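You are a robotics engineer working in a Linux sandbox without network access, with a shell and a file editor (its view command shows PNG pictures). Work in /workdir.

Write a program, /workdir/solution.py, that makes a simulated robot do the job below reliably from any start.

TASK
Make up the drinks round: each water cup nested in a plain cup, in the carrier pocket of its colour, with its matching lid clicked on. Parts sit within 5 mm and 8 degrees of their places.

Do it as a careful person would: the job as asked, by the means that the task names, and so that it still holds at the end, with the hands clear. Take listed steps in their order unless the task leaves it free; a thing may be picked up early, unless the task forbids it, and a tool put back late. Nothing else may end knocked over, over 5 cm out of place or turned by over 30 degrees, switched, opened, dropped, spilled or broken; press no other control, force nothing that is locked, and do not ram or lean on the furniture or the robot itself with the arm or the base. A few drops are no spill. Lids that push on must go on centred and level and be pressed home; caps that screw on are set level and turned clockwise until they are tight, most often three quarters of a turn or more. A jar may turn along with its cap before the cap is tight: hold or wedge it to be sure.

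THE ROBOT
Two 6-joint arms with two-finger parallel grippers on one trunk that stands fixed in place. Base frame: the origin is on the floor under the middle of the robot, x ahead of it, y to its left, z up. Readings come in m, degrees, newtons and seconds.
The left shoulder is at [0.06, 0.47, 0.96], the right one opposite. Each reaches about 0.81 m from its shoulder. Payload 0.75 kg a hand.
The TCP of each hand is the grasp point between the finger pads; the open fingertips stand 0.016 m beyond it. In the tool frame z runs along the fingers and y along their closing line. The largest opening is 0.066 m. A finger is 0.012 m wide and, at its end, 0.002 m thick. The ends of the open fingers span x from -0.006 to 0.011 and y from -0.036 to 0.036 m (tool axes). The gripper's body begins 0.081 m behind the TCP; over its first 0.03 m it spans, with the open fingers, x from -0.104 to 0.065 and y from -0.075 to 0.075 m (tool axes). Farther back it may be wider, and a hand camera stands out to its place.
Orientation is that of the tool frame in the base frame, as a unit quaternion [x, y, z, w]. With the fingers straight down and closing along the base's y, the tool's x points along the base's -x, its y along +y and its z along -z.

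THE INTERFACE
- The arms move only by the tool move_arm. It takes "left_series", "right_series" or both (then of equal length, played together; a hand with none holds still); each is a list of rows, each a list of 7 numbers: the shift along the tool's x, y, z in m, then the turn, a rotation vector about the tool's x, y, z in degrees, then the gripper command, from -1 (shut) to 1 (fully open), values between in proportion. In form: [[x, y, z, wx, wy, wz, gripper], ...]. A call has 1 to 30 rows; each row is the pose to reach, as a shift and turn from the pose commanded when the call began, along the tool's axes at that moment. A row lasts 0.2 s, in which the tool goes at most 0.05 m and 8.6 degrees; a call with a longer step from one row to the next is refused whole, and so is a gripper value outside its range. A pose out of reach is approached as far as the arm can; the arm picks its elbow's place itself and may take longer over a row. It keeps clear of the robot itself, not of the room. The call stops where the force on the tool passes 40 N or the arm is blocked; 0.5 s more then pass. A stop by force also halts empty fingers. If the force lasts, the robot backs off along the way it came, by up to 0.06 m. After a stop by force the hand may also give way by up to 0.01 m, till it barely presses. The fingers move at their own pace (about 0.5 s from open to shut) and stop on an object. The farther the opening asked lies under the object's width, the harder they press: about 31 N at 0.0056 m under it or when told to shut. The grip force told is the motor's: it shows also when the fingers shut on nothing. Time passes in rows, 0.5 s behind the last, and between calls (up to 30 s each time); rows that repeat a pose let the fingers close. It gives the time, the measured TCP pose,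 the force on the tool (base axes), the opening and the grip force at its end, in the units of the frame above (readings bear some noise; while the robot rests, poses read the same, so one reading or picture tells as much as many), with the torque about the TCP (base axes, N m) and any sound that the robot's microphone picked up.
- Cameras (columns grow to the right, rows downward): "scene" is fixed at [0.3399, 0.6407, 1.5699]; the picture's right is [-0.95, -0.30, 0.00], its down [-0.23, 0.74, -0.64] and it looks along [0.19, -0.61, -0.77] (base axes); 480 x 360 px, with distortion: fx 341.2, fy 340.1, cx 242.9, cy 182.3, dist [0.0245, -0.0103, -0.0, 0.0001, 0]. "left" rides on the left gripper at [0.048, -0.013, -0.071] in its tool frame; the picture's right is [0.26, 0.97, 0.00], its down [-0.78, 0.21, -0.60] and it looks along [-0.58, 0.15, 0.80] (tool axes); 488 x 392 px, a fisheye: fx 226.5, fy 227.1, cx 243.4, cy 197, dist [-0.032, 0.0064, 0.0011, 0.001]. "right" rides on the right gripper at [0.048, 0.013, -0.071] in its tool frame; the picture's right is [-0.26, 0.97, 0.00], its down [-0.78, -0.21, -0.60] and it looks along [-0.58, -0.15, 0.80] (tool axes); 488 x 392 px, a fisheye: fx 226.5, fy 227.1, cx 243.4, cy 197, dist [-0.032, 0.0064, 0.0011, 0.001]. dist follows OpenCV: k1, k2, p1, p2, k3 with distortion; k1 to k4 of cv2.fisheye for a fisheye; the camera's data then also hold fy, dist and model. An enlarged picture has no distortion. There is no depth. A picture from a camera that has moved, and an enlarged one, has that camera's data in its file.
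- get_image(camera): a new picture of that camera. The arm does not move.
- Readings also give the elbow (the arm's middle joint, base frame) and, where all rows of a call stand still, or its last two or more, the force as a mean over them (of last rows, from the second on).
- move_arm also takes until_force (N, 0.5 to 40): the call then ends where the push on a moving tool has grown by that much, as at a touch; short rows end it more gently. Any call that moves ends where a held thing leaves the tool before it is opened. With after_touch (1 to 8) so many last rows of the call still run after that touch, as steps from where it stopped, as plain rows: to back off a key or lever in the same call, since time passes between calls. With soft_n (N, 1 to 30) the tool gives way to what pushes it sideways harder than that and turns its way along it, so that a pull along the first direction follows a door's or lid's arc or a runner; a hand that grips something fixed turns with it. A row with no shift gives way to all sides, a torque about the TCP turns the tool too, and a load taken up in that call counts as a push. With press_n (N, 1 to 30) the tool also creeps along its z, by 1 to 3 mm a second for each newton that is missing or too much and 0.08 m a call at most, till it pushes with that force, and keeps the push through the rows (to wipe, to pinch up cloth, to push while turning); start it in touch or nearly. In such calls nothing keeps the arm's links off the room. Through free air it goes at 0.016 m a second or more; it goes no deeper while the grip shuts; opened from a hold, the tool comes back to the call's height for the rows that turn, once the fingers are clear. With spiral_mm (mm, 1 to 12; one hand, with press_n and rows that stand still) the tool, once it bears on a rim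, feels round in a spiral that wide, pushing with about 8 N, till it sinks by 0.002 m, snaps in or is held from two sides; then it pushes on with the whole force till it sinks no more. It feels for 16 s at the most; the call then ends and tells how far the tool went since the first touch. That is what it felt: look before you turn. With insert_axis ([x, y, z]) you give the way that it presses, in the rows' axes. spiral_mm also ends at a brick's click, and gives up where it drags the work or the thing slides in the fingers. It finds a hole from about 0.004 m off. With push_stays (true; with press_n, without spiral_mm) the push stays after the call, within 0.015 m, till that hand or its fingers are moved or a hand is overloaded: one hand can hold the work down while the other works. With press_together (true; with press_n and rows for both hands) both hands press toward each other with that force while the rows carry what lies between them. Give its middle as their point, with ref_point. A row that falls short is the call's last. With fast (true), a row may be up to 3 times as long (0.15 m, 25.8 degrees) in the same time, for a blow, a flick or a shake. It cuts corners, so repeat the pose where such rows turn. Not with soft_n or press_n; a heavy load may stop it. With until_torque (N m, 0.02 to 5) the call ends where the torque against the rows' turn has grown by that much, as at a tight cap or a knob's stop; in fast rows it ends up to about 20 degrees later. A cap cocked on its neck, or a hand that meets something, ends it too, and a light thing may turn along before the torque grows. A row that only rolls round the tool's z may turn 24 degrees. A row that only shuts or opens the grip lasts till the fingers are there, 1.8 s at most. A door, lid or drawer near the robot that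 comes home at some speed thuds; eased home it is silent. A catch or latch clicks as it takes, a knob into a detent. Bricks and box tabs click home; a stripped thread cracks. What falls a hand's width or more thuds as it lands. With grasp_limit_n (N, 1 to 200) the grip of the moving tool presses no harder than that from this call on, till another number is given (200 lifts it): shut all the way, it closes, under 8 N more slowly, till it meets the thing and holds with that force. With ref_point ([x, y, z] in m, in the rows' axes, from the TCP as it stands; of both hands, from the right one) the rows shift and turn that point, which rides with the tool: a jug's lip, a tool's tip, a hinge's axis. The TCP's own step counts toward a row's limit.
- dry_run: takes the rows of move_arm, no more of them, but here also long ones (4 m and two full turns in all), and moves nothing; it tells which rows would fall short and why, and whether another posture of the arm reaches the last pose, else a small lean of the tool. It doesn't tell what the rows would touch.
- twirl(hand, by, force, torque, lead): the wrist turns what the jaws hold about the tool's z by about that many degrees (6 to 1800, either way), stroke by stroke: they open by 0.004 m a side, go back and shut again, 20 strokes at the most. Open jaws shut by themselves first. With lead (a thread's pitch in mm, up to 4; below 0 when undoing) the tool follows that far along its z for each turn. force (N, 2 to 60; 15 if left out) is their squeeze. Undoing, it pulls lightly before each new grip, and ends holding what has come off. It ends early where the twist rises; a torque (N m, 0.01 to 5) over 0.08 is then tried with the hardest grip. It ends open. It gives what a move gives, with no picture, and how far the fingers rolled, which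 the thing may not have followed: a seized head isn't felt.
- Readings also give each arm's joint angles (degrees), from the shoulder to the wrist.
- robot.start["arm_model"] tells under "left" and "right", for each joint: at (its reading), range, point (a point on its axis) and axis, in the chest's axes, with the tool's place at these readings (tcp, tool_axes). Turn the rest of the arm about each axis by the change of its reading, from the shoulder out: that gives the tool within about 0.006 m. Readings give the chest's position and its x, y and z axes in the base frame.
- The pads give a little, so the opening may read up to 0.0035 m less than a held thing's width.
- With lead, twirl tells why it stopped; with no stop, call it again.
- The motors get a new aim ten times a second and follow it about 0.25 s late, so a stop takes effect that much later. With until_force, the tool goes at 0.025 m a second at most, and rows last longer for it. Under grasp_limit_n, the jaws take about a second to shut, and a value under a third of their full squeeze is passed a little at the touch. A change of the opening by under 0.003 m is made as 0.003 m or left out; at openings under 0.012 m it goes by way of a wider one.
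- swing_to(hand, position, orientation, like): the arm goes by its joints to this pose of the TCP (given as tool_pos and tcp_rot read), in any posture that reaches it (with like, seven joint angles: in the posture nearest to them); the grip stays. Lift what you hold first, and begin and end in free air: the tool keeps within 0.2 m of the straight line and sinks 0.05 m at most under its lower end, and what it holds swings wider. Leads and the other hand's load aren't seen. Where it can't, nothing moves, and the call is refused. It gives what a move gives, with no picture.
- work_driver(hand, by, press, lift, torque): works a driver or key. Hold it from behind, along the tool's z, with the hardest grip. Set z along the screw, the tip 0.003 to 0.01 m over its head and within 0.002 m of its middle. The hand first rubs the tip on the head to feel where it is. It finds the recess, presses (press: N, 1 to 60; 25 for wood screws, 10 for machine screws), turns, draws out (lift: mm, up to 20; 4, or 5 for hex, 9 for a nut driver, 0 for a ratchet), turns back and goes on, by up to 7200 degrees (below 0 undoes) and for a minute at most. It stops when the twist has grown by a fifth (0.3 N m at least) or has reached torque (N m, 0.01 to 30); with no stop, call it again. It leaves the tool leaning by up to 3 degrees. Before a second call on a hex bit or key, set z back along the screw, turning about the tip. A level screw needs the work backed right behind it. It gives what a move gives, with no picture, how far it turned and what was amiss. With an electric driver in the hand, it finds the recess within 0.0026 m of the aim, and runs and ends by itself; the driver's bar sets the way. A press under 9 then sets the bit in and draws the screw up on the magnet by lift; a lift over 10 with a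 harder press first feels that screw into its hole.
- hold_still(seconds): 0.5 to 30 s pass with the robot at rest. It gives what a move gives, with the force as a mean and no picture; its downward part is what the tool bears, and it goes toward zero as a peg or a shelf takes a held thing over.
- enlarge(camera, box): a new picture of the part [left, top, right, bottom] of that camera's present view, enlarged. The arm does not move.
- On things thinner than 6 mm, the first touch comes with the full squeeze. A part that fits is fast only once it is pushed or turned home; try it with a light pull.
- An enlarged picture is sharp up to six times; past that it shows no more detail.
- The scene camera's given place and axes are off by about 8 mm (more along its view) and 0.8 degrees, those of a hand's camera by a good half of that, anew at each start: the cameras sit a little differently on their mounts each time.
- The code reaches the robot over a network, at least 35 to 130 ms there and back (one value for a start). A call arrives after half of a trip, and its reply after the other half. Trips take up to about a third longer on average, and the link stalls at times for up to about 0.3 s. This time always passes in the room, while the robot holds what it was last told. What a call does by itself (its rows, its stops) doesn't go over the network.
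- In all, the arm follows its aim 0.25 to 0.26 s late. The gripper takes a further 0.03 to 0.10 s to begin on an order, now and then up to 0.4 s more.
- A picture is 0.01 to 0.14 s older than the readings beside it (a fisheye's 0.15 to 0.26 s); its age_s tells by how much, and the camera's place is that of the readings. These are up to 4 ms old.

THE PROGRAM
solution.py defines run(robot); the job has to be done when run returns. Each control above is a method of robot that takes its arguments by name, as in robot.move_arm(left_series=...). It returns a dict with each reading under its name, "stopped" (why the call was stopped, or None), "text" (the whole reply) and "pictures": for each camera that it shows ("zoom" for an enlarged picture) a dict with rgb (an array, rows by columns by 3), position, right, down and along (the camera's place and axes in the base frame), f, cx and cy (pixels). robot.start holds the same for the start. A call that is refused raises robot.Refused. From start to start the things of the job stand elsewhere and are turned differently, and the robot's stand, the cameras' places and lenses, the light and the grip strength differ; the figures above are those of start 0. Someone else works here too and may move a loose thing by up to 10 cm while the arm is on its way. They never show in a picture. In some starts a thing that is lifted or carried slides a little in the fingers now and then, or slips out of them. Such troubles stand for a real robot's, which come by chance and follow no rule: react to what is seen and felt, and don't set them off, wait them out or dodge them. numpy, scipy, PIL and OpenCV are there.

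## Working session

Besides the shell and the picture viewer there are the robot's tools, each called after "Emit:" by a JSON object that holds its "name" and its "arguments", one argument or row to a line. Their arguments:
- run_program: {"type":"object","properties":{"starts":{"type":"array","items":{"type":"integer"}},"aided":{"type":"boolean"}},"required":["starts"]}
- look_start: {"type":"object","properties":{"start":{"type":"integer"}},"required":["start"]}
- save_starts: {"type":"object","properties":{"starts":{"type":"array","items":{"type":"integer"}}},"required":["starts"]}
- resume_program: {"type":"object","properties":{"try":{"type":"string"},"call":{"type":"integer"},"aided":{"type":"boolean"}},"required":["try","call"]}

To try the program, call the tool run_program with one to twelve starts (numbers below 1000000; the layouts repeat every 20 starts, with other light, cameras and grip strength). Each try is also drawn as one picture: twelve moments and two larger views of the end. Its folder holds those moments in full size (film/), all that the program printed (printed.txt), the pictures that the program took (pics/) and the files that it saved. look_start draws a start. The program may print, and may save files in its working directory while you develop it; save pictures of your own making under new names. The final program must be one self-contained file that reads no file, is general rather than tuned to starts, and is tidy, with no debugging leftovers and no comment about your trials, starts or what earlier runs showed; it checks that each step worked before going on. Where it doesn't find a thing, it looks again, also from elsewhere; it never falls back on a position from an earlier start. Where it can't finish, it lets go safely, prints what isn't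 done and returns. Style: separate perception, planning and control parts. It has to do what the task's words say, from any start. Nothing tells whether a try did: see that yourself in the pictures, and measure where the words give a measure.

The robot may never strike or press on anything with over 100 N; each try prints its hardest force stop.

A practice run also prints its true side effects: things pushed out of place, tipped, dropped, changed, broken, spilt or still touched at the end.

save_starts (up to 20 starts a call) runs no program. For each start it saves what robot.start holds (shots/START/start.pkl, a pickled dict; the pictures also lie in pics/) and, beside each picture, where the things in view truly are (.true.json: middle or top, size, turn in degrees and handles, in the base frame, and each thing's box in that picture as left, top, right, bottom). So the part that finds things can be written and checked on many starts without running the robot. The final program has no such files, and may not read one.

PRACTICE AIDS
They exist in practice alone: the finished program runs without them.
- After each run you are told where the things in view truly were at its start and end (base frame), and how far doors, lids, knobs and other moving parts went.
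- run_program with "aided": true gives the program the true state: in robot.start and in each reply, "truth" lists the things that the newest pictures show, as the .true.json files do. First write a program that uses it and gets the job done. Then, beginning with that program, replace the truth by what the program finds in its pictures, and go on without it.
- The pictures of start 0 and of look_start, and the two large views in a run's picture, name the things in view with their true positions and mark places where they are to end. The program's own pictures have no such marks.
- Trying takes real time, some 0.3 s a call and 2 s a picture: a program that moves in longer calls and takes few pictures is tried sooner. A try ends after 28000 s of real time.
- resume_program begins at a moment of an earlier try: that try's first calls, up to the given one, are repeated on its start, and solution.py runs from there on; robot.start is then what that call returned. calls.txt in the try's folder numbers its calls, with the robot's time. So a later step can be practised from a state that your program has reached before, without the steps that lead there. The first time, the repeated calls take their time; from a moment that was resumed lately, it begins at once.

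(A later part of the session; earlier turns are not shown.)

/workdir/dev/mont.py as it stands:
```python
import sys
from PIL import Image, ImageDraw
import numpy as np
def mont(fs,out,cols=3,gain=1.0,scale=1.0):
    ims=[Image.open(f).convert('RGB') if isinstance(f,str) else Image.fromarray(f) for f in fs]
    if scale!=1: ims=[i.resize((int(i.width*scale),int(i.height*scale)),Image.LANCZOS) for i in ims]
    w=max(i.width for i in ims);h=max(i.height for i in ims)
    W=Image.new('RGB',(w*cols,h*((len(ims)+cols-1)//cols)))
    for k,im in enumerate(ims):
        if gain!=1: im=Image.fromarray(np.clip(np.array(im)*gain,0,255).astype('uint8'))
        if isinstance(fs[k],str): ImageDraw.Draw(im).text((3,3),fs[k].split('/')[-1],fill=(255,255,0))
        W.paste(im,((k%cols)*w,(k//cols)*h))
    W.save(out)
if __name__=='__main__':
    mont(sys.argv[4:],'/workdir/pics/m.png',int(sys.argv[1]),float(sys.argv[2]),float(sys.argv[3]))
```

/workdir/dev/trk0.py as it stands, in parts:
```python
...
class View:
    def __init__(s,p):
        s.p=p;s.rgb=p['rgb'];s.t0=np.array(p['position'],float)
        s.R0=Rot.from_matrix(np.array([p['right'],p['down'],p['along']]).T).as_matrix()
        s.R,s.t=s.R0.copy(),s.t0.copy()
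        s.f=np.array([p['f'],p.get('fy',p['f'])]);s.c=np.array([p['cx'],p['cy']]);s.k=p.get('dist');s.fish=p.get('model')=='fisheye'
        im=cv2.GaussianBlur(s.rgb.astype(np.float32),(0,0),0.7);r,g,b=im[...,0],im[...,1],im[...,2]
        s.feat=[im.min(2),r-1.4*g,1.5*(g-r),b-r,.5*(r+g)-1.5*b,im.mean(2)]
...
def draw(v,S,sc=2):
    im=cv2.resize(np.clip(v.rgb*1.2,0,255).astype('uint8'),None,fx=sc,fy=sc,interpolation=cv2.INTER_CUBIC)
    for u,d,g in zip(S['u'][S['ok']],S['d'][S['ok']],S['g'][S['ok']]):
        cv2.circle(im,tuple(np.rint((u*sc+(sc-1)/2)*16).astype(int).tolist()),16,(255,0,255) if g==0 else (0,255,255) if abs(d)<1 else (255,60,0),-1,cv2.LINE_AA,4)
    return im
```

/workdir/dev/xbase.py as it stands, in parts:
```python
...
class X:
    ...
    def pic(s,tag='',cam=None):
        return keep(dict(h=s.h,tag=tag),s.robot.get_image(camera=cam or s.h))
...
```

```bash
mkdir -p /workdir/src; cd /workdir/src; cat > 00_geometry.py <<'E'
"""Make up the drinks round: plain cups into the carrier, water cups into them, lids on top.

The arms' readings are too coarse for this, so every grasp and placement is steered by the hand
cameras.  Lengths are in metres and angles in radians, in the robot's base frame.
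"""
import math
from dataclasses import dataclass

import cv2
import numpy as np
from scipy.spatial import ConvexHull
from scipy.spatial.transform import Rotation

# ======================================================================================
# Geometry: poses, the parts' and the hand's dimensions, the arm's kinematics
# ======================================================================================

DEG = math.pi / 180
UP = np.array([0.0, 0.0, 1.0])
HANDS = ("left", "right")
COLOURS = ("red", "green", "blue", "yellow")

TRAY_Z = 0.755
CUP_HEIGHT, CUP_FOOT, CUP_MOUTH = 0.062, 0.0223, 0.030  # radii of the wall, low and high
RIM_RADIUS, RIM_BEAD = 0.0296, 0.0009
LID_HEIGHT, LID_RADIUS, BOSS_RADIUS, SIP_RADIUS = 0.017, 0.0326, 0.0243, 0.0175
SKIRT_HEIGHT, FLANGE_HEIGHT, FLANGE_RADIUS = 0.0031, 0.006, 0.0307
CARRIER_HEIGHT, CARRIER_HALF = 0.032, 0.094
POCKET_OFFSET, POCKET_RADIUS, DOT_OFFSET, DOT_RADIUS = 0.046, 0.029, 0.080, 0.009
CORNERS = np.array([[1.0, 1, 0], [-1, 1, 0], [-1, -1, 0], [1, -1, 0]])
# Height of each layer's foot over what it sits in: plain cup, water cup, lid.
SEAT_HEIGHTS = (0.003, 0.008, 0.058)

OPENING = 0.066
# Corners of a finger in the tool frame, with y counted outward from its tip.
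TIP_FRONT, TIP_BACK = np.array([0.0111, 0.0, 0.0150]), np.array([0.0001, -0.0002, 0.0147])
FINGER_HEEL, FINGER_KNEE = np.array([-0.0229, 0.0061, -0.05]), np.array([0.0195, 0.0184, -0.03])
FINGER_ROOT = np.array([[0.022, 0.018, -0.03], [0.028, 0.03, -0.037], [0.028, 0.044, -0.05],
                        [0.02, 0.044, -0.075], [-0.03, 0.006, -0.075], [-0.03, 0.04, -0.075]])


def unit(v):
    return v / np.maximum(np.linalg.norm(v, axis=-1, keepdims=True), 1e-12)


def wrap(angle):
    return (angle + math.pi) % (2 * math.pi) - math.pi


def bearing(v):
    return math.atan2(v[1], v[0])


def turn(vector):
    """The rotation matrix of a rotation vector."""
    return cv2.Rodrigues(np.array(vector, float))[0]


def ring(count):
    angles = np.arange(count) * 2 * math.pi / count
    return np.stack([np.cos(angles), np.sin(angles), 0 * angles], 1)


def tool_axes(azimuth, tilt):
    """Fingers leaning from straight down toward `azimuth`, and closing along a level line."""
    return turn(UP * azimuth) @ turn([0, -tilt, 0]) @ np.diag([-1.0, 1.0, -1.0])


def on_finger(points, side, opening):
    return (points + [0, opening / 2, 0]) * [1, side, 1]


class Pose:
    """A place `p` and axes `R`.  Twists are a shift, then a turn about `p`, in the outer axes."""

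    def __init__(self, p, R=None):
        self.p = np.array(p, float)
        self.R = np.eye(3) if R is None else R

    def __matmul__(self, other):
        if isinstance(other, Pose):
            return Pose(self @ other.p, self.R @ other.R)
        return np.asarray(other) @ self.R.T + self.p

    def inverse(self):
        return Pose(-self.p @ self.R, self.R.T)

    def shifted(self, shift):
        return Pose(self.p + shift, self.R)

    def moved(self, twist):
        return Pose(self.p + twist[:3], turn(twist[3:]) @ self.R)

    def twist_to(self, other):
        return np.r_[other.p - self.p, Rotation.from_matrix(other.R @ self.R.T).as_rotvec()]

    @property
    def lean(self):
        """The angle of the z axis from upright."""
        return math.acos(min(1.0, self.R[2, 2]))


class Chain:
    """Kinematics of one arm: waist, shoulder, elbow, forearm roll, wrist bend, tool roll."""

    def __init__(self, start, hand):
        model = start["arm_model"][hand]
        chest = Pose(start["chest position"], np.array(start["chest axes"]).T)
        self.used = [j for j, (low, high) in enumerate(model["range"]) if high > low]
        self.rest = np.radians(model["at"])[self.used]
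        self.limits = np.radians(model["range"])[self.used]
        self.points = chest @ np.array(model["point"])[self.used]
        self.axes = unit(np.array(model["axis"])[self.used] @ chest.R.T)
        axes = Rotation.from_matrix(chest.R @ np.array(model["tool_axes"]).T).as_matrix()
        self.tool = Pose(chest @ model["tcp"], axes)
        self.shoulder, elbow, wrist = self.points[[1, 2, 4]]
        self.upper_arm = np.linalg.norm(elbow - self.shoulder)
        self.forearm = np.linalg.norm(wrist - elbow)
        self.hand_length = np.linalg.norm(self.tool.p - wrist)

    def forward(self, q):
        """The tool's pose, its Jacobian and the places of the joints."""
        link, axes, points = Pose([0, 0, 0]), [], []
        for axis, point, angle in zip(self.axes, self.points, q - self.rest):
            axes.append(link.R @ axis)
            points.append(link @ point)
            R = turn(axis * angle)
            link = link @ Pose(point - R @ point, R)
        tool, axes, points = link @ self.tool, np.array(axes), np.array(points)
        return tool, np.vstack([np.cross(axes, tool.p - points).T, axes.T]), points

    def joints_at(self, pose, near):
        """The joint angles for `pose` that lie closest to `near`."""
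        weight = np.r_[[1 / 0.0001] * 3, [1 / (0.06 * DEG)] * 3]
        q, pull = near.copy(), np.eye(6) / (0.5 * DEG)
        for _ in range(4):
            tool, jacobian, _ = self.forward(q)
            rows = np.vstack([jacobian * weight[:, None], pull])
            q += np.linalg.lstsq(rows, np.r_[tool.twist_to(pose) * weight, pull @ (near - q)],
                                 rcond=None)[0]
        return q


class Thing:
    """A cup, a lid or the carrier.  Its frame stands at the middle of its foot; a lid's x axis
    points at its sip hole.  A plain cup is "white"; the carrier has a colour for each pocket."""

    def __init__(self, kind, colour, pose):
        self.kind, self.colour, self.pose = kind, colour, pose
        self.slot = None  # where its six numbers lie in the scene's state
        self.match = None  # the share of its outline that the newest picture confirmed

    def __str__(self):
        if self.kind == "cup":
            return "plain cup" if self.colour == "white" else f"{self.colour} water cup"
        return "carrier" if self.kind == "carrier" else f"{self.colour} lid"

    @property
    def height(self):
        return {"cup": CUP_HEIGHT, "lid": LID_HEIGHT, "carrier": CARRIER_HEIGHT}[self.kind]

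    @property
    def top(self):
        return self.pose @ (UP * self.height)


E
cat > 10_perception.py <<'E'
# ======================================================================================
# Perception: pictures, outlines of the parts, fitting, finding, and the map of the scene
# ======================================================================================

CHANNELS = ("white", "light", "dark") + COLOURS
HUES = {"red": 0, "yellow": 44, "green": 135, "blue": 218}
CONFIRMED, REFUTED = 0.5, 0.3  # shares of an outline's points that lie on edges


class Picture:
    """One picture of a hand camera, with the camera's pose as it is believed to be."""

    def __init__(self, data):
        self.focal = np.array([data["f"], data["fy"]])
        self.centre = np.array([data["cx"], data["cy"]])
        self.distortion = data["dist"]
        axes = np.array([data["right"], data["down"], data["along"]]).T
        self.pose = Pose(data["position"], Rotation.from_matrix(axes).as_matrix())
        rgb = cv2.GaussianBlur(np.asarray(data["rgb"], np.float32), (0, 0), 0.7)
        self.rgb = rgb * (150 / max(np.percentile(rgb.mean(2), 85), 20)).astype(np.float32)
        r, g, b = cv2.split(self.rgb)
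        # Each channel falls from the inside of its kind of outline to the outside.
        self.channels = [self.rgb.min(2), self.rgb.mean(2), -self.rgb.max(2),
                         r - 1.4 * g, 1.5 * (g - r), b - r, (r + g) / 2 - 1.5 * b]
        rows, columns = np.indices(r.shape)
        self.clear = np.hypot(columns - self.centre[0], rows - self.centre[1]) < 1.03 * data["f"]
        self.clear[:4] = self.clear[-4:] = self.clear[:, :4] = self.clear[:, -4:] = False

    def pixels(self, points):
        local = (points - self.pose.p) @ self.pose.R
        radius = np.hypot(local[..., 0], local[..., 1]) + 1e-12
        angle = np.minimum(np.arctan2(radius, local[..., 2]), 1.6)
        bent = angle * np.polyval([*self.distortion[::-1], 1], angle ** 2)
        return local[..., :2] * (bent / radius)[..., None] * self.focal + self.centre

    def slopes(self, points, normals):
        """How fast the points' pixels move along `normals` as the points move along x, y, z."""
        here = self.pixels(points)
        return np.stack([((self.pixels(points + step) - here) * normals).sum(1)
                         for step in np.eye(3) * 1e-5], 1) / 1e-5

    @staticmethod
    def sample(image, pixels):
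        grid = np.atleast_3d(pixels[None] if pixels.ndim == 2 else pixels).astype(np.float32)
        values = cv2.remap(image, grid, None, cv2.INTER_LINEAR, borderMode=cv2.BORDER_REPLICATE)
        return values[0] if pixels.ndim == 2 else values

    def is_clear(self, pixels):
        index = np.rint(np.clip(pixels, 0, np.array(self.clear.shape[::-1]) - 1)).astype(int)
        return self.clear[index[..., 1], index[..., 0]]

    def mask_fingers(self, tool, opening):
        covered = np.zeros(self.clear.shape, np.uint8)
        blade = np.array([TIP_FRONT, TIP_BACK, FINGER_HEEL, FINGER_KNEE])
        for side in (-1, 1):
            for corners in (blade, np.vstack([blade[2:], FINGER_ROOT])):
                hull = self.pixels(tool @ on_finger(corners, side, opening))
                cv2.fillConvexPoly(covered, cv2.convexHull(np.rint(hull).astype(np.int32)), 1)
        self.clear &= cv2.dilate(covered, np.ones((9, 9), np.uint8)) == 0

    def colour_at(self, points):
        """The colour that shows at most of the points; None if there is no clear answer."""
        labels = colour_labels(self.sample(self.rgb, self.pixels(points))[None])
        shares = {colour: mask.mean() for colour, mask in labels.items()}
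        best = max(COLOURS, key=shares.get)
        if shares[best] > 0.4:
            return best
        return "white" if shares["white"] > 0.85 and shares[best] < 0.05 else None


def colour_labels(rgb):
    """For each colour of the parts, and for the tray, where a float image shows it."""
    hue, saturation, value = cv2.split(cv2.cvtColor(rgb, cv2.COLOR_RGB2HSV))

    def near(middle, spread):
        return (np.abs((hue - middle + 180) % 360 - 180) < spread) & (value > 14)

    return {"red": near(HUES["red"] - 4, 14) & (saturation > 0.5),
            "yellow": near(HUES["yellow"], 14) & (saturation > 0.62),
            "green": near(HUES["green"], 40) & (saturation > 0.3),
            "blue": near(HUES["blue"], 25) & (saturation > 0.42),
            "white": (saturation < 0.33) & (value > 30),
            "tray": near(18, 16) & (saturation > 0.2) & (saturation < 0.62)}


class Outline:
    """Points on visible edges, each with the edge's direction, its outward side and channel."""

    def __init__(self):
        self.rows = np.zeros((0, 12))

    def add(self, points, along, outward, channel, spacing, keep=True, spread=0.0):
        """`spread`: by how many pixels blur pushes this kind of edge outward."""
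        rows = np.empty((len(points), 12))
        rows[:, :3], rows[:, 3:6], rows[:, 6:9] = points, along, outward
        rows[:, 9:] = CHANNELS.index(channel), spacing, spread
        self.rows = np.vstack([self.rows, rows[np.broadcast_to(keep, len(rows))]])

    def add_disc(self, centre, radius, channel, count, side=1):
        radial = ring(count)
        self.add(centre + radius * radial, np.cross(UP, radial), side * radial, channel,
                 2 * math.pi * radius / count)

    def add_ridge(self, eye, radius, height, below, above, channel, keep=True):
        """Where a circle between two faces, with these (outward, upward) normals, is a horizon."""
        radial = ring(56)
        points, along = radius * radial + height * UP, np.cross(UP, radial)
        sight = unit(eye - points)
        first, second = (radial * face[0] + UP * face[1] for face in (below, above))
        outward = np.cross(along, sight)
        outward *= np.sign((outward * (first + second)).sum(1))[:, None]
        horizon = (first * sight).sum(1) * (second * sight).sum(1) < 0
        keep = keep(points) if callable(keep) else keep
        self.add(points, along, outward, channel, 2 * math.pi * radius / 56, horizon & keep)

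    def place(self, pose):
        self.rows[:, :9] = (self.rows[:, :9].reshape(-1, 3) @ pose.R.T).reshape(-1, 9)
        self.rows[:, :3] += pose.p
        return self


def behind_cone(points, eye, low, high):
    """Which points an upright cone, from (radius, height) `low` to `high`, hides from `eye`."""
    sight = eye - points
    rise = np.where(np.abs(sight[:, 2]) < 1e-9, 1e-9, sight[:, 2])
    ends = np.sort([(low[1] - points[:, 2]) / rise, (high[1] - points[:, 2]) / rise], axis=0)
    enter, leave = np.maximum(ends[0], 0), np.minimum(ends[1], 1)
    flare = (high[0] - low[0]) / (high[1] - low[1])
    radius, growth = low[0] + flare * (points[:, 2] - low[1]), flare * sight[:, 2]
    a = (sight[:, :2] ** 2).sum(1) - growth ** 2
    b = (points[:, :2] * sight[:, :2]).sum(1) - radius * growth
    c = (points[:, :2] ** 2).sum(1) - radius ** 2
    t = np.array([enter, leave, np.clip(-b / np.maximum(a, 1e-12), enter, leave)])
    return (enter < leave) & ((a * t * t + 2 * b * t + c).min(0) < 0)


def behind(thing, points, eye):
    """Which points the thing, taken a little larger than it is, hides from `eye`."""
    local = thing.pose.inverse()
    points, eye = local @ points, local @ eye
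    if thing.kind == "cup":
        return behind_cone(points, eye, (CUP_FOOT + 0.001, -0.001), (CUP_MOUTH + 0.001, 0.063))
    if thing.kind == "lid":
        return (behind_cone(points, eye, (LID_RADIUS + 0.001, -0.001), (LID_RADIUS, 0.007))
                | behind_cone(points, eye, (BOSS_RADIUS + 0.001, 0), (BOSS_RADIUS + 0.001, 0.018)))
    share = (CARRIER_HEIGHT + 0.001 - points[:, 2]) / (eye[2] - points[:, 2])
    crossing = points + (eye - points) * share[:, None]
    return (share > 0) & (np.abs(crossing[:, :2]).max(1) < CARRIER_HALF + 0.008)


def cup_outline(colour, eye):
    outline, radial = Outline(), ring(64)
    along, bead = np.cross(UP, radial), RIM_RADIUS * radial + (CUP_HEIGHT - RIM_BEAD) * UP
    outward = unit(np.cross(along, eye - bead))
    outward *= np.sign((outward * radial).sum(1))[:, None]
    outline.add(bead + RIM_BEAD * outward, along, outward, "white", 0.003, spread=0.4)
    if colour is None:
        return outline

    def beside_rim(points):
        return ~behind_cone(points, eye, (0.0315, 0.059), (0.0315, CUP_HEIGHT))

    flare = (CUP_MOUTH - CUP_FOOT) / CUP_HEIGHT
    outline.add_ridge(eye, CUP_FOOT, 0, (0, -1), (1, -flare), colour, beside_rim)
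    cosine = (CUP_FOOT + flare * eye[2]) / max(np.hypot(*eye[:2]), 1e-6)
    if abs(cosine) < 0.95:
        for side in (-1, 1):
            out = turn(UP * (bearing(eye) + side * math.acos(cosine)))[:, 0]
            points = CUP_FOOT * out + np.outer(np.linspace(0.002, 0.058, 17), flare * out + UP)
            outline.add(points, flare * out + UP, out, colour, 0.0035, beside_rim(points))
    return outline


def lid_outline(colour, eye):
    def beside_boss(points):
        return ~behind_cone(points, eye, (BOSS_RADIUS + 0.001, 0.007), (BOSS_RADIUS + 0.001, 0.018))

    def beside_flange(points):
        beyond = points + 2 * (points - eye)
        return np.array([not behind_cone(far[None], eye, (0.0335, 0), (0.0315, FLANGE_HEIGHT))[0]
                         for far in beyond])

    outline, shoulder = Outline(), (0.83, 0.55)
    outline.add_ridge(eye, LID_RADIUS, 0, (0, -1), (1, 0), colour, beside_boss)
    outline.add_ridge(eye, LID_RADIUS, SKIRT_HEIGHT, (1, 0), shoulder, colour, beside_boss)
    outline.add_ridge(eye, FLANGE_RADIUS, FLANGE_HEIGHT, shoulder, (0, 1), colour, beside_boss)
    outline.add_ridge(eye, BOSS_RADIUS, LID_HEIGHT, (1, 0), (0, 1), colour, beside_flange)
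    radial = ring(48)
    points = BOSS_RADIUS * radial + LID_HEIGHT * UP
    facing = (unit(eye - points) * radial).sum(1) > 0.15
    outline.add(points, np.cross(UP, radial), radial, "light", 0.003, facing)
    return outline


def carrier_outline(colours):
    outline, top = Outline(), CARRIER_HEIGHT * UP
    for corner, colour, out in zip(CORNERS, colours, ring(4)):
        outline.add_disc(POCKET_OFFSET * corner + top, POCKET_RADIUS, "light", 36, side=-1)
        if colour:
            outline.add_disc(DOT_OFFSET * corner + top, DOT_RADIUS, colour, 18)
        along = np.cross(UP, out)
        points = CARRIER_HALF * (out + np.outer(np.linspace(-0.95, 0.95, 30), along)) + top
        outline.add(points, along, out, "light", 0.006)
    return outline


def finger_outline(opening):
    outline = Outline()
    for side in (-1, 1):
        front, back, heel, knee = on_finger(
            np.array([TIP_FRONT, TIP_BACK, FINGER_HEEL, FINGER_KNEE]), side, opening)
        slant = on_finger(np.array([0.0103, -0.0006, 0.0155]), side, opening)
        for start, end, inner, shares in ((front, back, heel, np.linspace(0.2, 0.8, 6)),
                                          (back, heel, knee, np.linspace(0.05, 0.95, 24)),
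                                          (slant, knee, heel, np.linspace(0.05, 0.9, 18))):
            points = start + np.outer(shares, end - start)
            outline.add(points, unit(end - start), unit(points - inner), "dark", 0.003)
    return outline


def visible_outline(picture, thing, others):
    eye = thing.pose.inverse() @ picture.pose.p
    if thing.kind == "carrier":
        outline = carrier_outline(thing.colour)
    else:
        outline = (cup_outline if thing.kind == "cup" else lid_outline)(thing.colour, eye)
    outline.place(thing.pose)
    outline.rows = outline.rows[picture.is_clear(picture.pixels(outline.rows[:, :3]))]
    for other in others:
        if other is not thing and len(outline.rows):
            outline.rows = outline.rows[~behind(other, outline.rows[:, :3], picture.pose.p)]
    return outline


class Edges:
    """For each point of an outline, the best edge in the picture within `reach` pixels."""

    def __init__(self, picture, outline, reach):
        rows = outline.rows
        self.points = rows[:, :3]
        pixels = picture.pixels(self.points)
        along = (picture.pixels(self.points + 1e-5 * rows[:, 3:6]) - pixels) / 1e-5
        outward = picture.pixels(self.points + 1e-5 * rows[:, 6:9]) - pixels
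        normals = unit(along[:, ::-1] * [1, -1])
        normals *= np.sign((normals * outward).sum(1))[:, None]
        steps = np.arange(-reach - 1, reach + 1.1, 0.5)
        lines = pixels[:, None] + normals[:, None] * steps[:, None]
        profiles = np.zeros(lines.shape[:2])
        for channel in np.unique(rows[:, 9]):
            chosen = rows[:, 9] == channel
            profiles[chosen] = picture.sample(picture.channels[int(channel)], lines[chosen])
        fall = (profiles[:, :-4] - profiles[:, 4:]) / 2
        before, here, after, steps = fall[:, :-2], fall[:, 1:-1], fall[:, 2:], steps[3:-3]
        peaks = (here >= before) & (here > after) & (here > 2.5)
        merit = peaks * np.sqrt(np.abs(here)) * np.exp(-(steps / reach) ** 2)
        best = np.arange(len(rows)), merit.argmax(1)
        a, b, c = before[best], here[best], after[best]
        self.offsets = steps[best[1]] + 0.25 * (a - c) / np.minimum(a - 2 * b + c, -1e-6)
        self.found = merit[best] > 0
        self.offsets = np.where(self.found, self.offsets - rows[:, 11], 0)
        # Points that crowd together in the picture count for less.
        self.extents = np.minimum(np.linalg.norm(along, axis=1) * rows[:, 10] / 4, 1)
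        self.weights = self.found * np.clip(b / 8, 0, 1) * self.extents
        self.slopes = picture.slopes(self.points, normals)

    def jacobian(self, origin):
        """How the points move along their normals under a twist about `origin`."""
        return np.hstack([self.slopes, np.cross(self.points - origin, self.slopes)])

    def match(self, least=12):
        """The share of the outline that lies on edges; None if too little of it is in view."""
        if self.extents.sum() < least:
            return None
        return float(self.extents @ (self.found & (np.abs(self.offsets) < 1.2)) / self.extents.sum())


def robust_step(jacobian, offsets, weights, prior, so_far, reach):
    """One outlier-tolerant Gauss-Newton step, and the information that the estimate then has."""
    step, scale = np.zeros(len(prior)), max(reach / 4, 0.7)
    for _ in range(5):
        trust = weights / (1 + ((offsets - jacobian @ step) / scale) ** 2) / max(scale, 1) ** 2
        information = prior + jacobian.T @ (jacobian * trust[:, None])
        step = np.linalg.solve(information, jacobian.T @ (trust * offsets) - prior @ so_far)
    return step, information


def fit_thing(picture, thing, spread, others=(), reaches=(8, 8, 5, 5, 3, 3, 3)):
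    """Move one thing onto its edges, within the standard deviations `spread` of its twist."""
    prior, so_far = np.diag(np.asarray(spread) ** -2.0), np.zeros(6)
    for reach in reaches:
        edges = Edges(picture, visible_outline(picture, thing, others), reach)
        step, _ = robust_step(edges.jacobian(thing.pose.p), edges.offsets, edges.weights,
                              prior, so_far, reach)
        thing.pose, so_far = thing.pose.moved(step), so_far + step
    thing.match = Edges(picture, visible_outline(picture, thing, others), 3).match()
    return thing.match or 0.0


def fit_mount(picture, mount, opening):
    """The camera's true pose in the tool frame, from the fingers' edges, and how well they fit."""
    prior, so_far = np.diag(np.r_[[0.004] * 3, [0.2 * DEG] * 3] ** -2.0), np.zeros(6)
    picture.pose, outline = mount, finger_outline(opening)
    for reach in (30, 30, 20, 20, 12, 12, 8, 5, 3, 3, 3):
        edges = Edges(picture, outline, reach)
        step, _ = robust_step(-edges.jacobian(picture.pose.p), edges.offsets, edges.weights,
                              prior, so_far, reach)
        picture.pose, so_far = picture.pose.moved(step), so_far + step
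    return picture.pose, Edges(picture, outline, 3).match()


def in_sight(picture, points, others):
    seen = picture.is_clear(picture.pixels(points))
    for other in others:
        seen &= ~behind(other, points, picture.pose.p)
    return seen


def read_colour(picture, thing, others):
    """Fill in the colour of a cup's wall, or of the carrier's dots, where the picture shows it."""
    others = [other for other in others if other is not thing]
    if thing.kind == "carrier":
        for i, corner in enumerate(CORNERS):
            points = thing.pose @ (DOT_OFFSET * corner + CARRIER_HEIGHT * UP + 0.004 * ring(8))
            if thing.colour[i] is None and in_sight(picture, points, others).all():
                colour = picture.colour_at(points)
                thing.colour[i] = colour if colour in COLOURS else None
    elif thing.colour is None:
        eye, radial = thing.pose.inverse() @ picture.pose.p, np.tile(ring(36), (6, 1))
        share = np.repeat(np.linspace(0.12, 0.85, 6), 36)[:, None]
        points = (CUP_FOOT + share * (CUP_MOUTH - CUP_FOOT)) * radial + share * CUP_HEIGHT * UP
        facing = (unit(eye - points) * (radial - 0.125 * UP)).sum(1) > 0.17
        points = thing.pose @ points[facing]
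        points = points[in_sight(picture, points, others)]
        if len(points) >= 20:
            thing.colour = picture.colour_at(points)


def read_sip_hole(picture, lid, others):
    """Turn the lid's frame so that its x axis points at the sip hole, if that shows."""
    radial = ring(120)
    rings = [lid.pose @ ((SIP_RADIUS + d) * radial + LID_HEIGHT * UP) for d in (-0.001, 0, 0.001)]
    seen = in_sight(picture, rings[1], [other for other in others if other is not lid])
    sight = (picture.pose.p - lid.top) @ lid.pose.R
    if seen.mean() < 0.5 or sight[2] < 0.2 * np.linalg.norm(sight):
        return
    paint = np.mean([picture.sample(picture.channels[CHANNELS.index(lid.colour)],
                                    picture.pixels(points)) for points in rings], axis=0)
    bare = seen * (1 - paint / max(np.median(paint[seen]), 1))
    around = radial @ radial[bare.argmax()] > math.cos(24 * DEG)
    if bare.max() > 0.55 and seen[around].all():
        direction = np.maximum(bare - 0.3, 0)[around] @ radial[around]
        lid.pose = lid.pose @ Pose([0, 0, 0], turn(UP * bearing(direction)))


class TopView:
    """The picture redrawn as seen from above on a level plane, for finding parts by template."""

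    CELL, MARGIN = 0.0015, 90

    def __init__(self, picture, height, others):
        eye = picture.pose.p
        axis = np.arange(-0.36, 0.36, self.CELL)
        self.points = np.stack(np.broadcast_arrays(eye[0] + axis[:, None], eye[1] + axis, height), 2)
        self.picture, self.pixels = picture, picture.pixels(self.points)
        distance = np.hypot(axis[:, None], axis)
        self.seen = picture.is_clear(self.pixels) & (distance < 2.2 * (eye[2] - height))
        for other in others:
            self.seen[self.seen] = ~behind(other, self.points[self.seen], eye)

    def layer(self, image):
        """The image on the plane, with a border, and NaN where the plane is not in view."""
        values = np.where(self.seen, self.picture.sample(np.float32(image), self.pixels), np.nan)
        return self.bordered(values)

    def bordered(self, values):
        return np.pad(np.float32(values), self.MARGIN, constant_values=np.nan)

    def at(self, layer, offset):
        i, j = np.rint(offset[:2] / self.CELL).astype(int) + self.MARGIN
        return layer[i:i + len(self.seen), j:j + len(self.seen)]

    @staticmethod
    def average(terms, least=0.55):
        """The mean of the terms that are in view, or NaN where too few of them are."""
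        total, count, number = 0, 0, 0
        for term in terms:
            total, count, number = total + np.nan_to_num(term), count + ~np.isnan(term), number + 1
        return np.where(count >= least * number, total / np.maximum(count, 1), np.nan)

    def peaks(self, score, least, most):
        score = np.nan_to_num(score)
        for _ in range(most):
            index = np.unravel_index(score.argmax(), score.shape)
            if score[index] < least:
                return
            yield index
            score[np.linalg.norm(self.points - self.points[index], axis=2) < 0.03] = 0


def cup_candidates(picture, others):
    view = TopView(picture, TRAY_Z + CUP_HEIGHT - RIM_BEAD, others)
    white = view.layer(picture.channels[0])
    bead = view.layer(cv2.dilate(picture.channels[0], np.ones((2, 2), np.uint8)))
    score = view.average(
        np.clip(view.at(bead, RIM_RADIUS * out) - np.maximum(
            view.at(white, 0.0345 * out), view.at(white, 0.0245 * out) - 8), 0, 25) / 25
        for out in ring(28))
    for index in view.peaks(score, 0.5, 10):
        yield Thing("cup", None, Pose([*view.points[index][:2], TRAY_Z]))


def lid_candidates(picture, others, colours):
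    view, labels = TopView(picture, TRAY_Z + 0.009, others), colour_labels(picture.rgb)
    tray = view.layer(labels["tray"])
    on_tray = view.average((view.at(tray, 0.048 * out) for out in ring(16)), 0.25) > 0.3
    for colour in colours:
        paint = view.layer(labels[colour])
        inside = view.average(view.at(paint, r * out) for r in (0.012, 0.027) for out in ring(12))
        outside = view.average((view.at(paint, 0.038 * out) for out in ring(16)), 0.4)
        for index in view.peaks(cv2.blur(np.nan_to_num((inside - outside) * on_tray), (3, 3)), 0.6, 2):
            yield Thing("lid", colour, Pose([*view.points[index][:2], TRAY_Z]))


def carrier_candidates(picture, others):
    view, labels = TopView(picture, TRAY_Z + CARRIER_HEIGHT, others), colour_labels(picture.rgb)
    light = view.layer(picture.channels[1])
    paint = view.layer(np.any([labels[colour] for colour in COLOURS], axis=0))

    def step(inside, outside):
        return np.clip(view.at(light, inside) - view.at(light, outside), 0, 15) / 15

    dot = view.average(np.maximum(view.at(paint, 0.004 * out) - view.at(paint, 0.014 * out), 0)
                       for out in ring(8))
    dot = view.bordered(cv2.dilate(np.float32(np.nan_to_num(dot)), np.ones((5, 5), np.uint8)))
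    pocket = view.average(step(0.033 * out, 0.025 * out) for out in ring(16))
    pocket = view.bordered(np.nan_to_num(pocket))
    yaws, scores = np.arange(0, 90, 3) * DEG, []
    for yaw in yaws:
        corners, sides = CORNERS @ turn(UP * yaw).T, ring(4) @ turn(UP * yaw).T
        score = sum(view.at(dot, DOT_OFFSET * c) + view.at(pocket, POCKET_OFFSET * c) for c in corners)
        border = view.average((step(0.089 * out + d * np.cross(UP, out), 0.099 * out + d * np.cross(UP, out))
                               for out in sides for d in (-0.06, 0, 0.06)), 0.3)
        scores.append(score + 2 * border)
    scores = np.nan_to_num(scores)
    for index in view.peaks(scores.max(0), 3.0, 3):
        axes = turn(UP * yaws[scores[:, index[0], index[1]].argmax()])
        yield Thing("carrier", [None] * 4, Pose([*view.points[index][:2], TRAY_Z], axes))


E
cat > 20_scene.py <<'E'
class Body:
    """Where one hand and its camera truly are, given the joint readings and their learnt errors."""

    # Standard deviations: joint offsets, shoulder place, tool offset, and play that comes and goes.
    PLAY = np.r_[[0.001] * 3, [0.2 * DEG] * 3]
    SPREAD = np.r_[np.array([0.7, 0.7, 0.7, 2.0, 1.5, 3.0]) * DEG, [0.002] * 3,
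                   [0.0015] * 3, [0.3 * DEG] * 3, PLAY]

    def __init__(self, chain, slot):
        self.chain, self.slot = chain, slot
        self.errors = np.zeros(len(self.SPREAD))
        self.mount = None  # the camera in the tool frame
        self.last_view = None

    def tool(self, q):
        """The true pose of the tool, and how it depends on the errors."""
        pose, jacobian, _ = self.chain.forward(q + self.errors[:6])
        by_errors = np.hstack([jacobian, np.eye(6)[:, :3], np.kron(np.eye(2), pose.R), np.eye(6)])
        return pose.moved(by_errors[:, 6:] @ self.errors[6:]), by_errors


class Scene:
    """The map: the things' poses and both arms' errors, kept by one Kalman filter."""

    RANGE = 0.42  # farther things are too small in a picture to be trusted
    ON_TRAY = np.r_[0.004, 0.004, 0.0002, 0.1 * DEG, 0.1 * DEG, 2 * DEG]
    IN_CARRIER = np.r_[0.002, 0.002, 0.002, 2 * DEG, 2 * DEG, 2 * DEG]
    WANDER = np.r_[0.0002, 0.0002, 0.00005, 0.03 * DEG, 0.03 * DEG, 0.1 * DEG]

    def __init__(self, chains):
        size = len(Body.SPREAD)
        self.bodies = {hand: Body(chains[hand], slice(i * size, (i + 1) * size))
                       for i, hand in enumerate(HANDS)}
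        self.covariance = np.diag(np.tile(Body.SPREAD, 2) ** 2)
        self.things = []
        self.carrier = None
        self.carrier_lost = False
        self.stacks = [[] for _ in CORNERS]  # what sits in each pocket, from the bottom up
        self.footing = []  # places where parts have stood, which are therefore on the tray

    # ---- book-keeping

    @property
    def stacked(self):
        return [thing for stack in self.stacks for thing in stack]

    def loose(self, kind=None, colour=None):
        return [thing for thing in self.things
                if thing is not self.carrier and thing not in self.stacked
                and kind in (None, thing.kind) and colour in (None, thing.colour)]

    def missing(self):
        """The names of the parts whose place is not known."""
        wanted = ["plain cup"] * 4 + [f"{c} {part}" for c in COLOURS for part in ("water cup", "lid")]
        for name in map(str, self.things):
            if name in wanted:
                wanted.remove(name)
        if not self.carrier or self.carrier_lost or set(self.carrier.colour) != set(COLOURS):
            wanted.append("carrier")
        return wanted

    def add(self, thing, spread):
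        size = len(self.covariance)
        self.covariance = np.pad(self.covariance, (0, 6))
        thing.slot = slice(size, size + 6)
        self.covariance[thing.slot, thing.slot] = np.diag(np.asarray(spread) ** 2)
        self.things.append(thing)

    def remove(self, thing):
        keep = np.delete(np.arange(len(self.covariance)), thing.slot)
        self.covariance = self.covariance[np.ix_(keep, keep)]
        for later in self.things[self.things.index(thing) + 1:]:
            later.slot = slice(later.slot.start - 6, later.slot.stop - 6)
        self.things.remove(thing)
        for stack in self.stacks:
            if thing in stack:
                stack.remove(thing)

    def loosen(self, thing, spread):
        self.covariance[thing.slot, thing.slot] += np.diag(np.asarray(spread) ** 2)

    def loosen_carrier(self, shift):
        """Allow for the carrier having slid about by `shift`, with all that is in it."""
        motions = np.zeros((len(self.covariance), 3))
        for thing in [self.carrier] + self.stacked:
            motions[thing.slot, :2] = np.eye(6)[:, :2] * shift
            motions[thing.slot, 2] = np.r_[np.cross(UP, thing.pose.p - self.carrier.pose.p), UP] * shift * 8
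        self.covariance += motions @ motions.T

    def seat(self, pocket, layer):
        """The pose in which that layer of a pocket's stack belongs."""
        if layer == 0:
            return self.carrier.pose @ Pose(POCKET_OFFSET * CORNERS[pocket] + SEAT_HEIGHTS[0] * UP)
        below = self.stacks[pocket][layer - 1].pose
        front = (self.carrier.pose.R @ sum(CORNERS[self.carrier.colour.index(colour)]
                                           for colour in ("green", "yellow"))) @ below.R
        return below @ Pose(SEAT_HEIGHTS[layer] * UP, turn(UP * bearing(front)))

    # ---- the filter

    def _apply(self, step, body, q, picture):
        for other in self.bodies.values():
            other.errors = other.errors + step[other.slot]
        for thing in self.things:
            thing.pose = thing.pose.moved(step[thing.slot])
        picture.pose = body.tool(q)[0] @ body.mount

    def _update(self, body, q, picture, measure, reaches):
        """Fit everything at once to what `measure(reach)` finds for each thing in the picture."""
        prior, so_far = np.linalg.inv(self.covariance), np.zeros(len(self.covariance))
        for reach in reaches:
            tool, by_errors = body.tool(q)
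            blocks, offsets, weights = [np.zeros((0, len(prior)))], [[]], [[]]
            for thing, edges in measure(reach):
                block = np.zeros((len(edges.points), len(prior)))
                block[:, thing.slot] = edges.jacobian(thing.pose.p)
                block[:, body.slot] = -edges.jacobian(tool.p) @ by_errors
                blocks.append(block)
                offsets.append(edges.offsets)
                weights.append(edges.weights)
            step, information = robust_step(np.vstack(blocks), np.concatenate(offsets),
                                            np.concatenate(weights), prior, so_far, reach)
            self._apply(step, body, q, picture)
            so_far += step
        return so_far, information

    def begin(self, body, q, picture, opening):
        """Prepare for a new picture, taken at the joint readings `q`."""
        tool = body.tool(q)[0]
        travel = np.linalg.norm(tool.p - body.last_view) if body.last_view is not None else 1.0
        kept = 0.9 * math.exp(-travel / 0.15)
        play = slice(body.slot.stop - 6, body.slot.stop)
        body.errors[-6:] *= kept
        self.covariance[play] *= kept
        self.covariance[:, play] *= kept
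        self.covariance[play, play] += np.diag((1 - kept ** 2) * Body.PLAY ** 2)
        for thing in self.things:
            self.loosen(thing, self.WANDER)
        body.last_view, tool = tool.p, body.tool(q)[0]
        picture.pose = tool @ body.mount
        picture.mask_fingers(tool, opening)

    def track(self, body, q, picture, held=()):
        """Refine the map by the picture.  Returns the things that are not where they were."""
        gone = [self.carrier] + self.stacked if self.carrier_lost else []
        known = len(gone)

        def measure(reach):
            for thing in self.things:
                if thing not in gone and np.linalg.norm(thing.top - picture.pose.p) < self.RANGE:
                    outline = visible_outline(picture, thing, [*self.things, *held])
                    if len(outline.rows):
                        yield thing, Edges(picture, outline, reach)

        for thing in self.things:
            thing.match = None
        while True:
            so_far, information = self._update(body, q, picture, measure, (9, 7, 5, 4, 3, 3))
            for thing, edges in list(measure(3)):
                thing.match = edges.match(20)
            doubted = [thing for thing in self.things if thing not in gone
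                       and thing.match is not None and thing.match < REFUTED]
            if not doubted:
                self.covariance = np.linalg.inv(information)
                return gone[known:]
            self._apply(-so_far, body, q, picture)
            gone += doubted + [t for t in self.stacked if self.carrier in doubted and t not in doubted]

    def forget(self, gone):
        if self.carrier in gone:
            self.carrier_lost = True
        for thing in gone:
            if thing in self.loose():
                self.remove(thing)

    def discover(self, body, q, picture, held=()):
        """Search the picture for parts that the map lacks, and line it up with those it has."""
        calibrated = np.trace(self.covariance[body.slot, body.slot][:6, :6]) < (2.5 * DEG) ** 2
        known = [t for t in self.things if not (self.carrier_lost and t not in self.loose())]
        sightings = list(held) + (known if calibrated else [])
        first, spread = len(sightings), np.r_[0.01, 0.01, 0.005, 2 * DEG, 2 * DEG, 5 * DEG]
        if calibrated:
            spread[2:5] /= 4

        def accept(candidates):
            for thing in candidates:
                apart = all(np.linalg.norm((thing.pose.p - other.pose.p)[:2]) > 0.05
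                            for other in sightings if other not in held)
                if apart and fit_thing(picture, thing, spread, sightings) > CONFIRMED + 0.1:
                    sightings.append(thing)

        if not calibrated or not self.carrier or self.carrier_lost:
            accept(self._carriers(picture, sightings, spread))
        if self.carrier_lost and len(sightings) > first:
            self._carrier_found(sightings.pop())
            sightings += [self.carrier] + self.stacked
            first = len(sightings)
        if not self.carrier_lost:
            accept(cup_candidates(picture, sightings))
        wanted = [c for c in COLOURS if not calibrated or f"{c} lid" in self.missing()]
        accept(lid_candidates(picture, sightings, wanted) if wanted else [])
        pairs = [(self._identify(seen, calibrated), seen) for seen in sightings[first:]]
        if pairs:
            self._update(body, q, picture, lambda reach: (
                (thing, Sighting(picture, thing, pixel)) for thing, pixel in pixels),
                (pixels := [(t, picture.pixels(s.top)) for t, s in pairs]) and (40, 10, 4))

    def _carriers(self, picture, others, spread):
        for carrier in carrier_candidates(picture, others):
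            fit_thing(picture, carrier, spread, others)
            read_colour(picture, carrier, others)
            if sum(colour is not None for colour in carrier.colour) >= 2:
                yield carrier
                if carrier in others:
                    return

    def _carrier_found(self, seen):
        """Carry the lost carrier, with all that is in it, over to where it has been seen."""
        corner = next(i for i, colour in enumerate(seen.colour) if colour)
        quarters = corner - self.carrier.colour.index(seen.colour[corner])
        pose = Pose([*seen.pose.p[:2], TRAY_Z], turn(UP * (bearing(seen.pose.R[:, 0]) + quarters * math.pi / 2)))
        change = pose @ self.carrier.pose.inverse()
        for thing in [self.carrier] + self.stacked:
            thing.pose = change @ thing.pose
        self.carrier_lost = False
        self.loosen_carrier(0.004)

    def _identify(self, seen, calibrated):
        for thing in self.things:
            if thing.kind == seen.kind and np.linalg.norm((thing.top - seen.top)[:2]) < 0.045:
                return thing
        thing = Thing(seen.kind, seen.colour,
                      Pose([*seen.pose.p[:2], TRAY_Z], turn(UP * bearing(seen.pose.R[:, 0]))))
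        self.add(thing, self.ON_TRAY * [5, 5, 1, 1, 1, 2])
        if thing.kind == "carrier":
            self.carrier = thing
        return thing

    def read_details(self, picture, held=()):
        for thing in self.things:
            if thing.match is not None and thing.match > CONFIRMED:
                read = read_sip_hole if thing.kind == "lid" else read_colour
                read(picture, thing, [*self.things, *held])


class Sighting(Edges):
    """The pixel at which the middle of a thing's top was found, as a measurement."""

    def __init__(self, picture, thing, pixel):
        self.points = np.array([thing.top, thing.top])
        self.offsets, self.weights = pixel - picture.pixels(thing.top), np.full(2, 30.0)
        self.slopes = picture.slopes(self.points, np.eye(2))


E
cd ..; cat > dev/lib.py <<'E'
import sys,glob,pickle,json,time
sys.path.insert(0,'/workdir/dev')
from mont import mont
import types
def load(upto='99'):
    m=types.ModuleType('sol');sys.modules['sol']=m
    for f in sorted(glob.glob('/workdir/src/*.py')):
        if f.split('/')[-1][:2]<=upto: exec(compile(open(f).read(),f,'exec'),m.__dict__)
    return m
E
cat > dev/draw.py <<'E'
def dbg_draw(picture,things,sc=2):
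    im=np.clip(picture.rgb*1.1,0,255);im[~picture.clear]*=.6
    im=cv2.resize(im.astype('uint8'),None,fx=sc,fy=sc,interpolation=cv2.INTER_CUBIC)
    for t in things:
        o=visible_outline(picture,t,things)
        if not len(o.rows): continue
        e=Edges(picture,o,3)
        for u,d,f in zip(picture.pixels(e.points),e.offsets,e.found):
            cv2.circle(im,tuple(np.rint((u*sc+(sc-1)/2)*16).astype(int).tolist()),18,(255,0,255) if not f else (0,255,255) if abs(d)<1.2 else (255,60,0),-1,cv2.LINE_AA,4)
        u=picture.pixels(t.top)*sc
        cv2.putText(im,'%s %s'%(t.colour[0] if isinstance(t.colour,str) else '?','-' if t.match is None else '%.2f'%t.match),(int(u[0])-25,int(u[1])),0,.55,(0,0,0),3)
        cv2.putText(im,'%s %s'%(t.colour[0] if isinstance(t.colour,str) else '?','-' if t.match is None else '%.2f'%t.match),(int(u[0])-25,int(u[1])),0,.55,(255,255,0),1)
    return im
E
cat > dev/p1.py <<'E'
from lib import *
S=load('20');exec(open('/workdir/dev/draw.py').read(),S.__dict__);globals().update({k:v for k,v in S.__dict__.items() if k[:2]!='__'})
np.set_printoptions(precision=1,suppress=True,linewidth=200)
def readq(ch,r,h):
    return ch.joints_at(Pose(r[h+'_tool_pos'],Rotation.from_quat(r[h+'_tcp_rot']).as_matrix()),np.radians(r[h+'_joint angles'])[ch.used])
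def errs(sc,T):
    out=[]
    for t in sc.things:
        nm={'lid':'cup lid','carrier':'cup carrier'}.get(t.kind,'cup')
        c=[x for x in T if x['name'].endswith(nm)];x=min(c,key=lambda x:np.linalg.norm(x['centre'][:2]-t.pose.p[:2]))
        out.append('%s:%.0f'%(''.join(w[0] for w in str(t).split()),1000*np.linalg.norm(x['centre'][:2]-t.pose.p[:2]))+('/%d'%(wrap(bearing(t.pose.R[:,0])-(x['yaw']-90)*DEG)/DEG) if t.kind=='lid' else ''))
    return ' '.join(out)
ims=[]
for s in (0,5,10):
    log=pickle.load(open(f'/workdir/runs/005_start{s}/log.pkl','rb'));st=log[0]
    ch={h:Chain(st,h) for h in HANDS};sc=Scene(ch);T=st['truth'];shots=[]
    for r in log[1:]:
        if 'left_tool_pos' in r: last=r
        elif r['tag']['tag'] not in('fingers','joint','park') and 'zoom' not in r['pictures']: shots.append((r,last))
    shots.sort(key=lambda x:x[0]['tag']['tag']!='survey')
    for r,last in shots:
        t0=time.time();h=r['tag']['h'];b=sc.bodies[h];q=readq(ch[h],last,h);pic=Picture(r['pictures'][h]);first=b.mount is None
        if first:
            tool=Pose(last[h+'_tool_pos'],Rotation.from_quat(last[h+'_tcp_rot']).as_matrix())
            b.mount,m=fit_mount(pic,tool.inverse()@pic.pose,last[h+'_opening']);print('mount',b.mount.p*1000,m)
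        sc.begin(b,q,pic,last[h+'_opening']);p0=b.tool(q)[0];gone=[]
        if not first: gone=sc.track(b,q,pic);sc.forget(gone)
        if first or sc.missing(): sc.discover(b,q,pic);g2=sc.track(b,q,pic);sc.forget(g2);gone+=g2
        sc.read_details(pic);d=p0.twist_to(b.tool(q)[0])
        ms=[t.match for t in sc.things if t.match is not None]
        if r['tag']['tag']=='survey' or gone or s==0: print(s,h[0],r['tag']['tag'],'%.1fs'%(time.time()-t0),d[:3]*1000,d[3:]/DEG,'gone',[str(g) for g in gone],len(sc.missing()),'min %.2f'%min(ms+[1]),errs(sc,T) if r['tag']['tag']=='survey' else '')
        if s==0: ims.append(dbg_draw(pic,sc.things))
    print(errs(sc,T))
mont([ims[i] for i in(0,1,2,3,7,14)],'/workdir/pics/m.png',3,1,.62)
E
cd dev; OMP_NUM_THREADS=1 python3 p1.py
```

```text
mount [ 51.5 -10.8 -67.7] 1.0
0 l survey 1.0s [ 0.3 -0.1 -0.9] [-0.2 -0.   0.1] gone [] 7 min 0.74 c:5 Nwc:9 pc:9 Nwc:7 pc:7 rl:3/-179 gl:11/179 bl:6/178 yl:6/179
0 l survey 0.5s [ 1.4 -0.5 -0.6] [ 0.6 -0.7 -1.8] gone [] 6 min 0.86 c:1 Nwc:2 pc:3 Nwc:1 pc:3 rl:1/-179 gl:1/179 bl:2/178 yl:2/179 Nwc:0
mount [ 46.5   9.5 -62.8] 1.0
0 r survey 0.7s [ 0.7  0.3 -0.9] [ 0.3 -0.5  2.2] gone [] 4 min 1.00 c:2 Nwc:1 pc:2 Nwc:1 pc:2 rl:1/-179 gl:2/179 bl:1/178 yl:1/179 ywc:6 Nwc:4 gwc:9
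0 r survey 1.1s [-0.3 -0.4  2. ] [ 0.2 -0.4  1.2] gone ['carrier'] 3 min 0.97 c:30 Nwc:1 pc:1 Nwc:1 pc:3 rl:1/-179 gl:2/0 bl:2/178 yl:2/179 ywc:3 rwc:3 gwc:4
0 l hover 0.8s [-1.5 -1.4  0.3] [ 0.2 -0.   0.1] gone ['carrier'] 4 min 1.00 
0 l low 0.7s [-0.3 -0.2  0.2] [ 0.2 -0.1  0. ] gone [] 4 min 0.92 
0 l hover 0.6s [0.9 0.3 0.2] [ 0.  -0.3  0.1] gone [] 4 min 0.78 
0 l low 0.6s [-0.1  0.2 -0.1] [-0.1 -0.1 -0. ] gone [] 4 min 0.70 
0 l hover 0.8s [ 0.2  0.3 -0.4] [-0.1  0.1  0. ] gone [] 3 min 0.73 
0 l low 0.7s [ 0.   0.1 -0. ] [-0.  -0.1  0. ] gone [] 2 min 0.68 
0 l hover 0.7s [ 0.2 -0.  -0. ] [-0.   0.1  0. ] gone [] 2 min 0.62 
0 l low 0.7s [0.4 0.  0.1] [-0.1  0.   0. ] gone [] 2 min 0.67 
0 l carrier 0.9s [0.4 0.2 0.3] [ 0.2 -0.   0. ] gone [] 1 min 0.93 
0 l carrier low 0.3s [0.2 0.4 0.3] [-0. -0. -0.] gone [] 1 min 0.86 
0 l carrier 0.9s [-0.1 -0.6 -0.4] [ 0.1  0.  -0. ] gone ['carrier'] 1 min 0.94 
0 l lid 0.4s [-0.1  0.4 -0.1] [-0.1  0.   0.1] gone [] 1 min 0.89 
0 l lid 0.4s [0.4 0.1 0.3] [ 0.1 -0.1 -0. ] gone [] 1 min 0.78 
0 r hover 0.4s [-0.7  1.1 -1.3] [-0.2 -0.1  0.3] gone [] 1 min 0.92 
0 r low 0.3s [-0.2  0.1  0.1] [ 0.  -0.1  0. ] gone [] 1 min 0.85 
0 r hover 0.3s [-0.2  1.2  0.5] [-0.2 -0.   0.4] gone [] 1 min 0.80 
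0 r low 0.3s [0.2 0.1 0.1] [ 0.1  0.1 -0.1] gone [] 1 min 0.91 
0 r hover 0.3s [-0.3  0.1 -0.6] [-0.1 -0.2  0. ] gone [] 1 min 0.95 
0 r low 0.3s [0.1 0.1 0.4] [ 0. -0.  0.] gone [] 1 min 0.94 
0 r hover 0.3s [-0.2 -0.2  0. ] [ 0. -0. -0.] gone [] 1 min 0.94 
0 r low 0.3s [0.1 0.2 0.2] [-0. -0. -0.] gone [] 1 min 0.94 
0 r carrier 0.4s [0.1 0.3 0.6] [ 0.  -0.  -0.1] gone [] 1 min 0.78 
0 r carrier low 0.3s [-0.3  0.1  0.4] [-0.   0.1  0.1] gone [] 1 min 1.00 
0 r carrier 0.4s [-0.1  0.1  0.2] [-0.  -0.1 -0.1] gone [] 1 min 0.93 
0 r lid 0.4s [-0.2 -0.2  0.7] [ 0.   0.1 -0. ] gone [] 1 min 0.91 
0 r lid 0.4s [0.  0.4 1.4] [ 0.1 -0.  -0. ] gone [] 1 min 0.64 
c:29 pc:1 pc:2 pc:2 pc:2 rl:1/0 gl:1/0 bl:1/0 yl:1/178 ywc:1 rwc:1 gwc:1 Nwc:0
mount [ 44.1 -12.5 -70.9] 1.0
5 l survey 1.0s [-0.   1.7 -2.3] [ 1.9 -0.5 -1.6] gone [] 8 min 0.96 Nwc:9 Nwc:11 pc:8 pc:11 rl:28/-178 bl:7/-178 yl:7/-178
5 l survey 1.1s [ 1.  -0.4 -0. ] [ 0.4 -1.1 -0.6] gone [] 7 min 0.42 Nwc:4 Nwc:5 pc:5 pc:6 rl:22/-178 bl:4/0 yl:3/-178 c:4 Nwc:3
mount [ 51.7  11.4 -66. ] 0.9895833333333334
5 r survey 1.0s [  1.5 -12.3  -4.3] [-0.2  0.4 -5.8] gone [] 4 min 1.00 Nwc:10 Nwc:13 pc:14 pc:16 rl:14/-178 bl:11/0 yl:11/-178 c:18 ywc:20 Nwc:10 Nwc:14 gwc:21 gl:8/-178
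5 r survey 1.3s [-1.4 -1.5  1.7] [-0.1 -0.1  1.7] gone ['carrier'] 4 min 0.33 Nwc:9 Nwc:11 pc:11 pc:13 rl:12/-178 bl:9/0 yl:9/-178 c:15 ywc:15 Nwc:11 Nwc:12 gwc:15 gl:10/-178
5 l low 0.7s [-0.2 -0.3  1. ] [ 0.  -0.1 -0. ] gone ['carrier'] 4 min 0.76 
5 l carrier 0.6s [-0.4 -0.1 -0.3] [0.1 0.1 0. ] gone ['red lid', 'yellow water cup'] 3 min 0.99 
5 r hover 0.6s [ 0.2  0.1 -0. ] [-0.3  0.2 -0. ] gone ['red lid'] 2 min 1.00 
5 r hover 0.8s [-0.6  0.6  1.8] [0.1 0.  0.2] gone ['carrier'] 2 min 0.97 
5 r lid 0.6s [-0.9  0.1  1.1] [ 0.   0.  -0.2] gone ['plain cup', 'blue lid', 'yellow lid'] 1 min 0.83 
pc:10 pc:10 pc:11 c:14 rwc:11 bwc:12 gwc:14 gl:10/-1 ywc:14 rl:11/-1 bl:12/-177 yl:12/-1
mount [ 43.3  -9.2 -72.4] 1.0
10 l survey 0.9s [-1.4  1.3 -2.8] [ 1.   0.8 -0.2] gone [] 7 min 0.97 c:9 Nwc:9 pc:11 pc:7 pc:9 rl:15/177 bl:8/3 yl:4/177
10 l survey 0.6s [ 1.3 -0.9  0.4] [-0.1 -0.9 -0.8] gone [] 6 min 0.81 c:3 Nwc:5 pc:6 pc:4 pc:5 rl:2/177 bl:4/3 yl:3/177 gl:2/177
mount [ 53.5  15.8 -73.5] 1.0
10 r survey 0.8s [-0.3 -0.7 -1.8] [0.4 0.5 0.7] gone [] 3 min 1.00 c:4 Nwc:5 pc:6 pc:5 pc:6 rl:3/177 bl:4/3 yl:4/177 gl:4/177 Nwc:5 bwc:4 gwc:6 ywc:7
10 r survey 0.5s [-1.2  0.3  2. ] [ 0.2 -0.2  0.5] gone [] 1 min 0.89 c:4 Nwc:4 pc:5 pc:4 pc:5 rl:4/177 bl:4/3 yl:5/177 gl:4/177 rwc:4 bwc:4 gwc:4 ywc:6
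c:2 pc:3 pc:4 pc:4 pc:4 rl:2/0 bl:3/0 yl:3/0 gl:2/0 rwc:2 bwc:2 gwc:2 ywc:2
```

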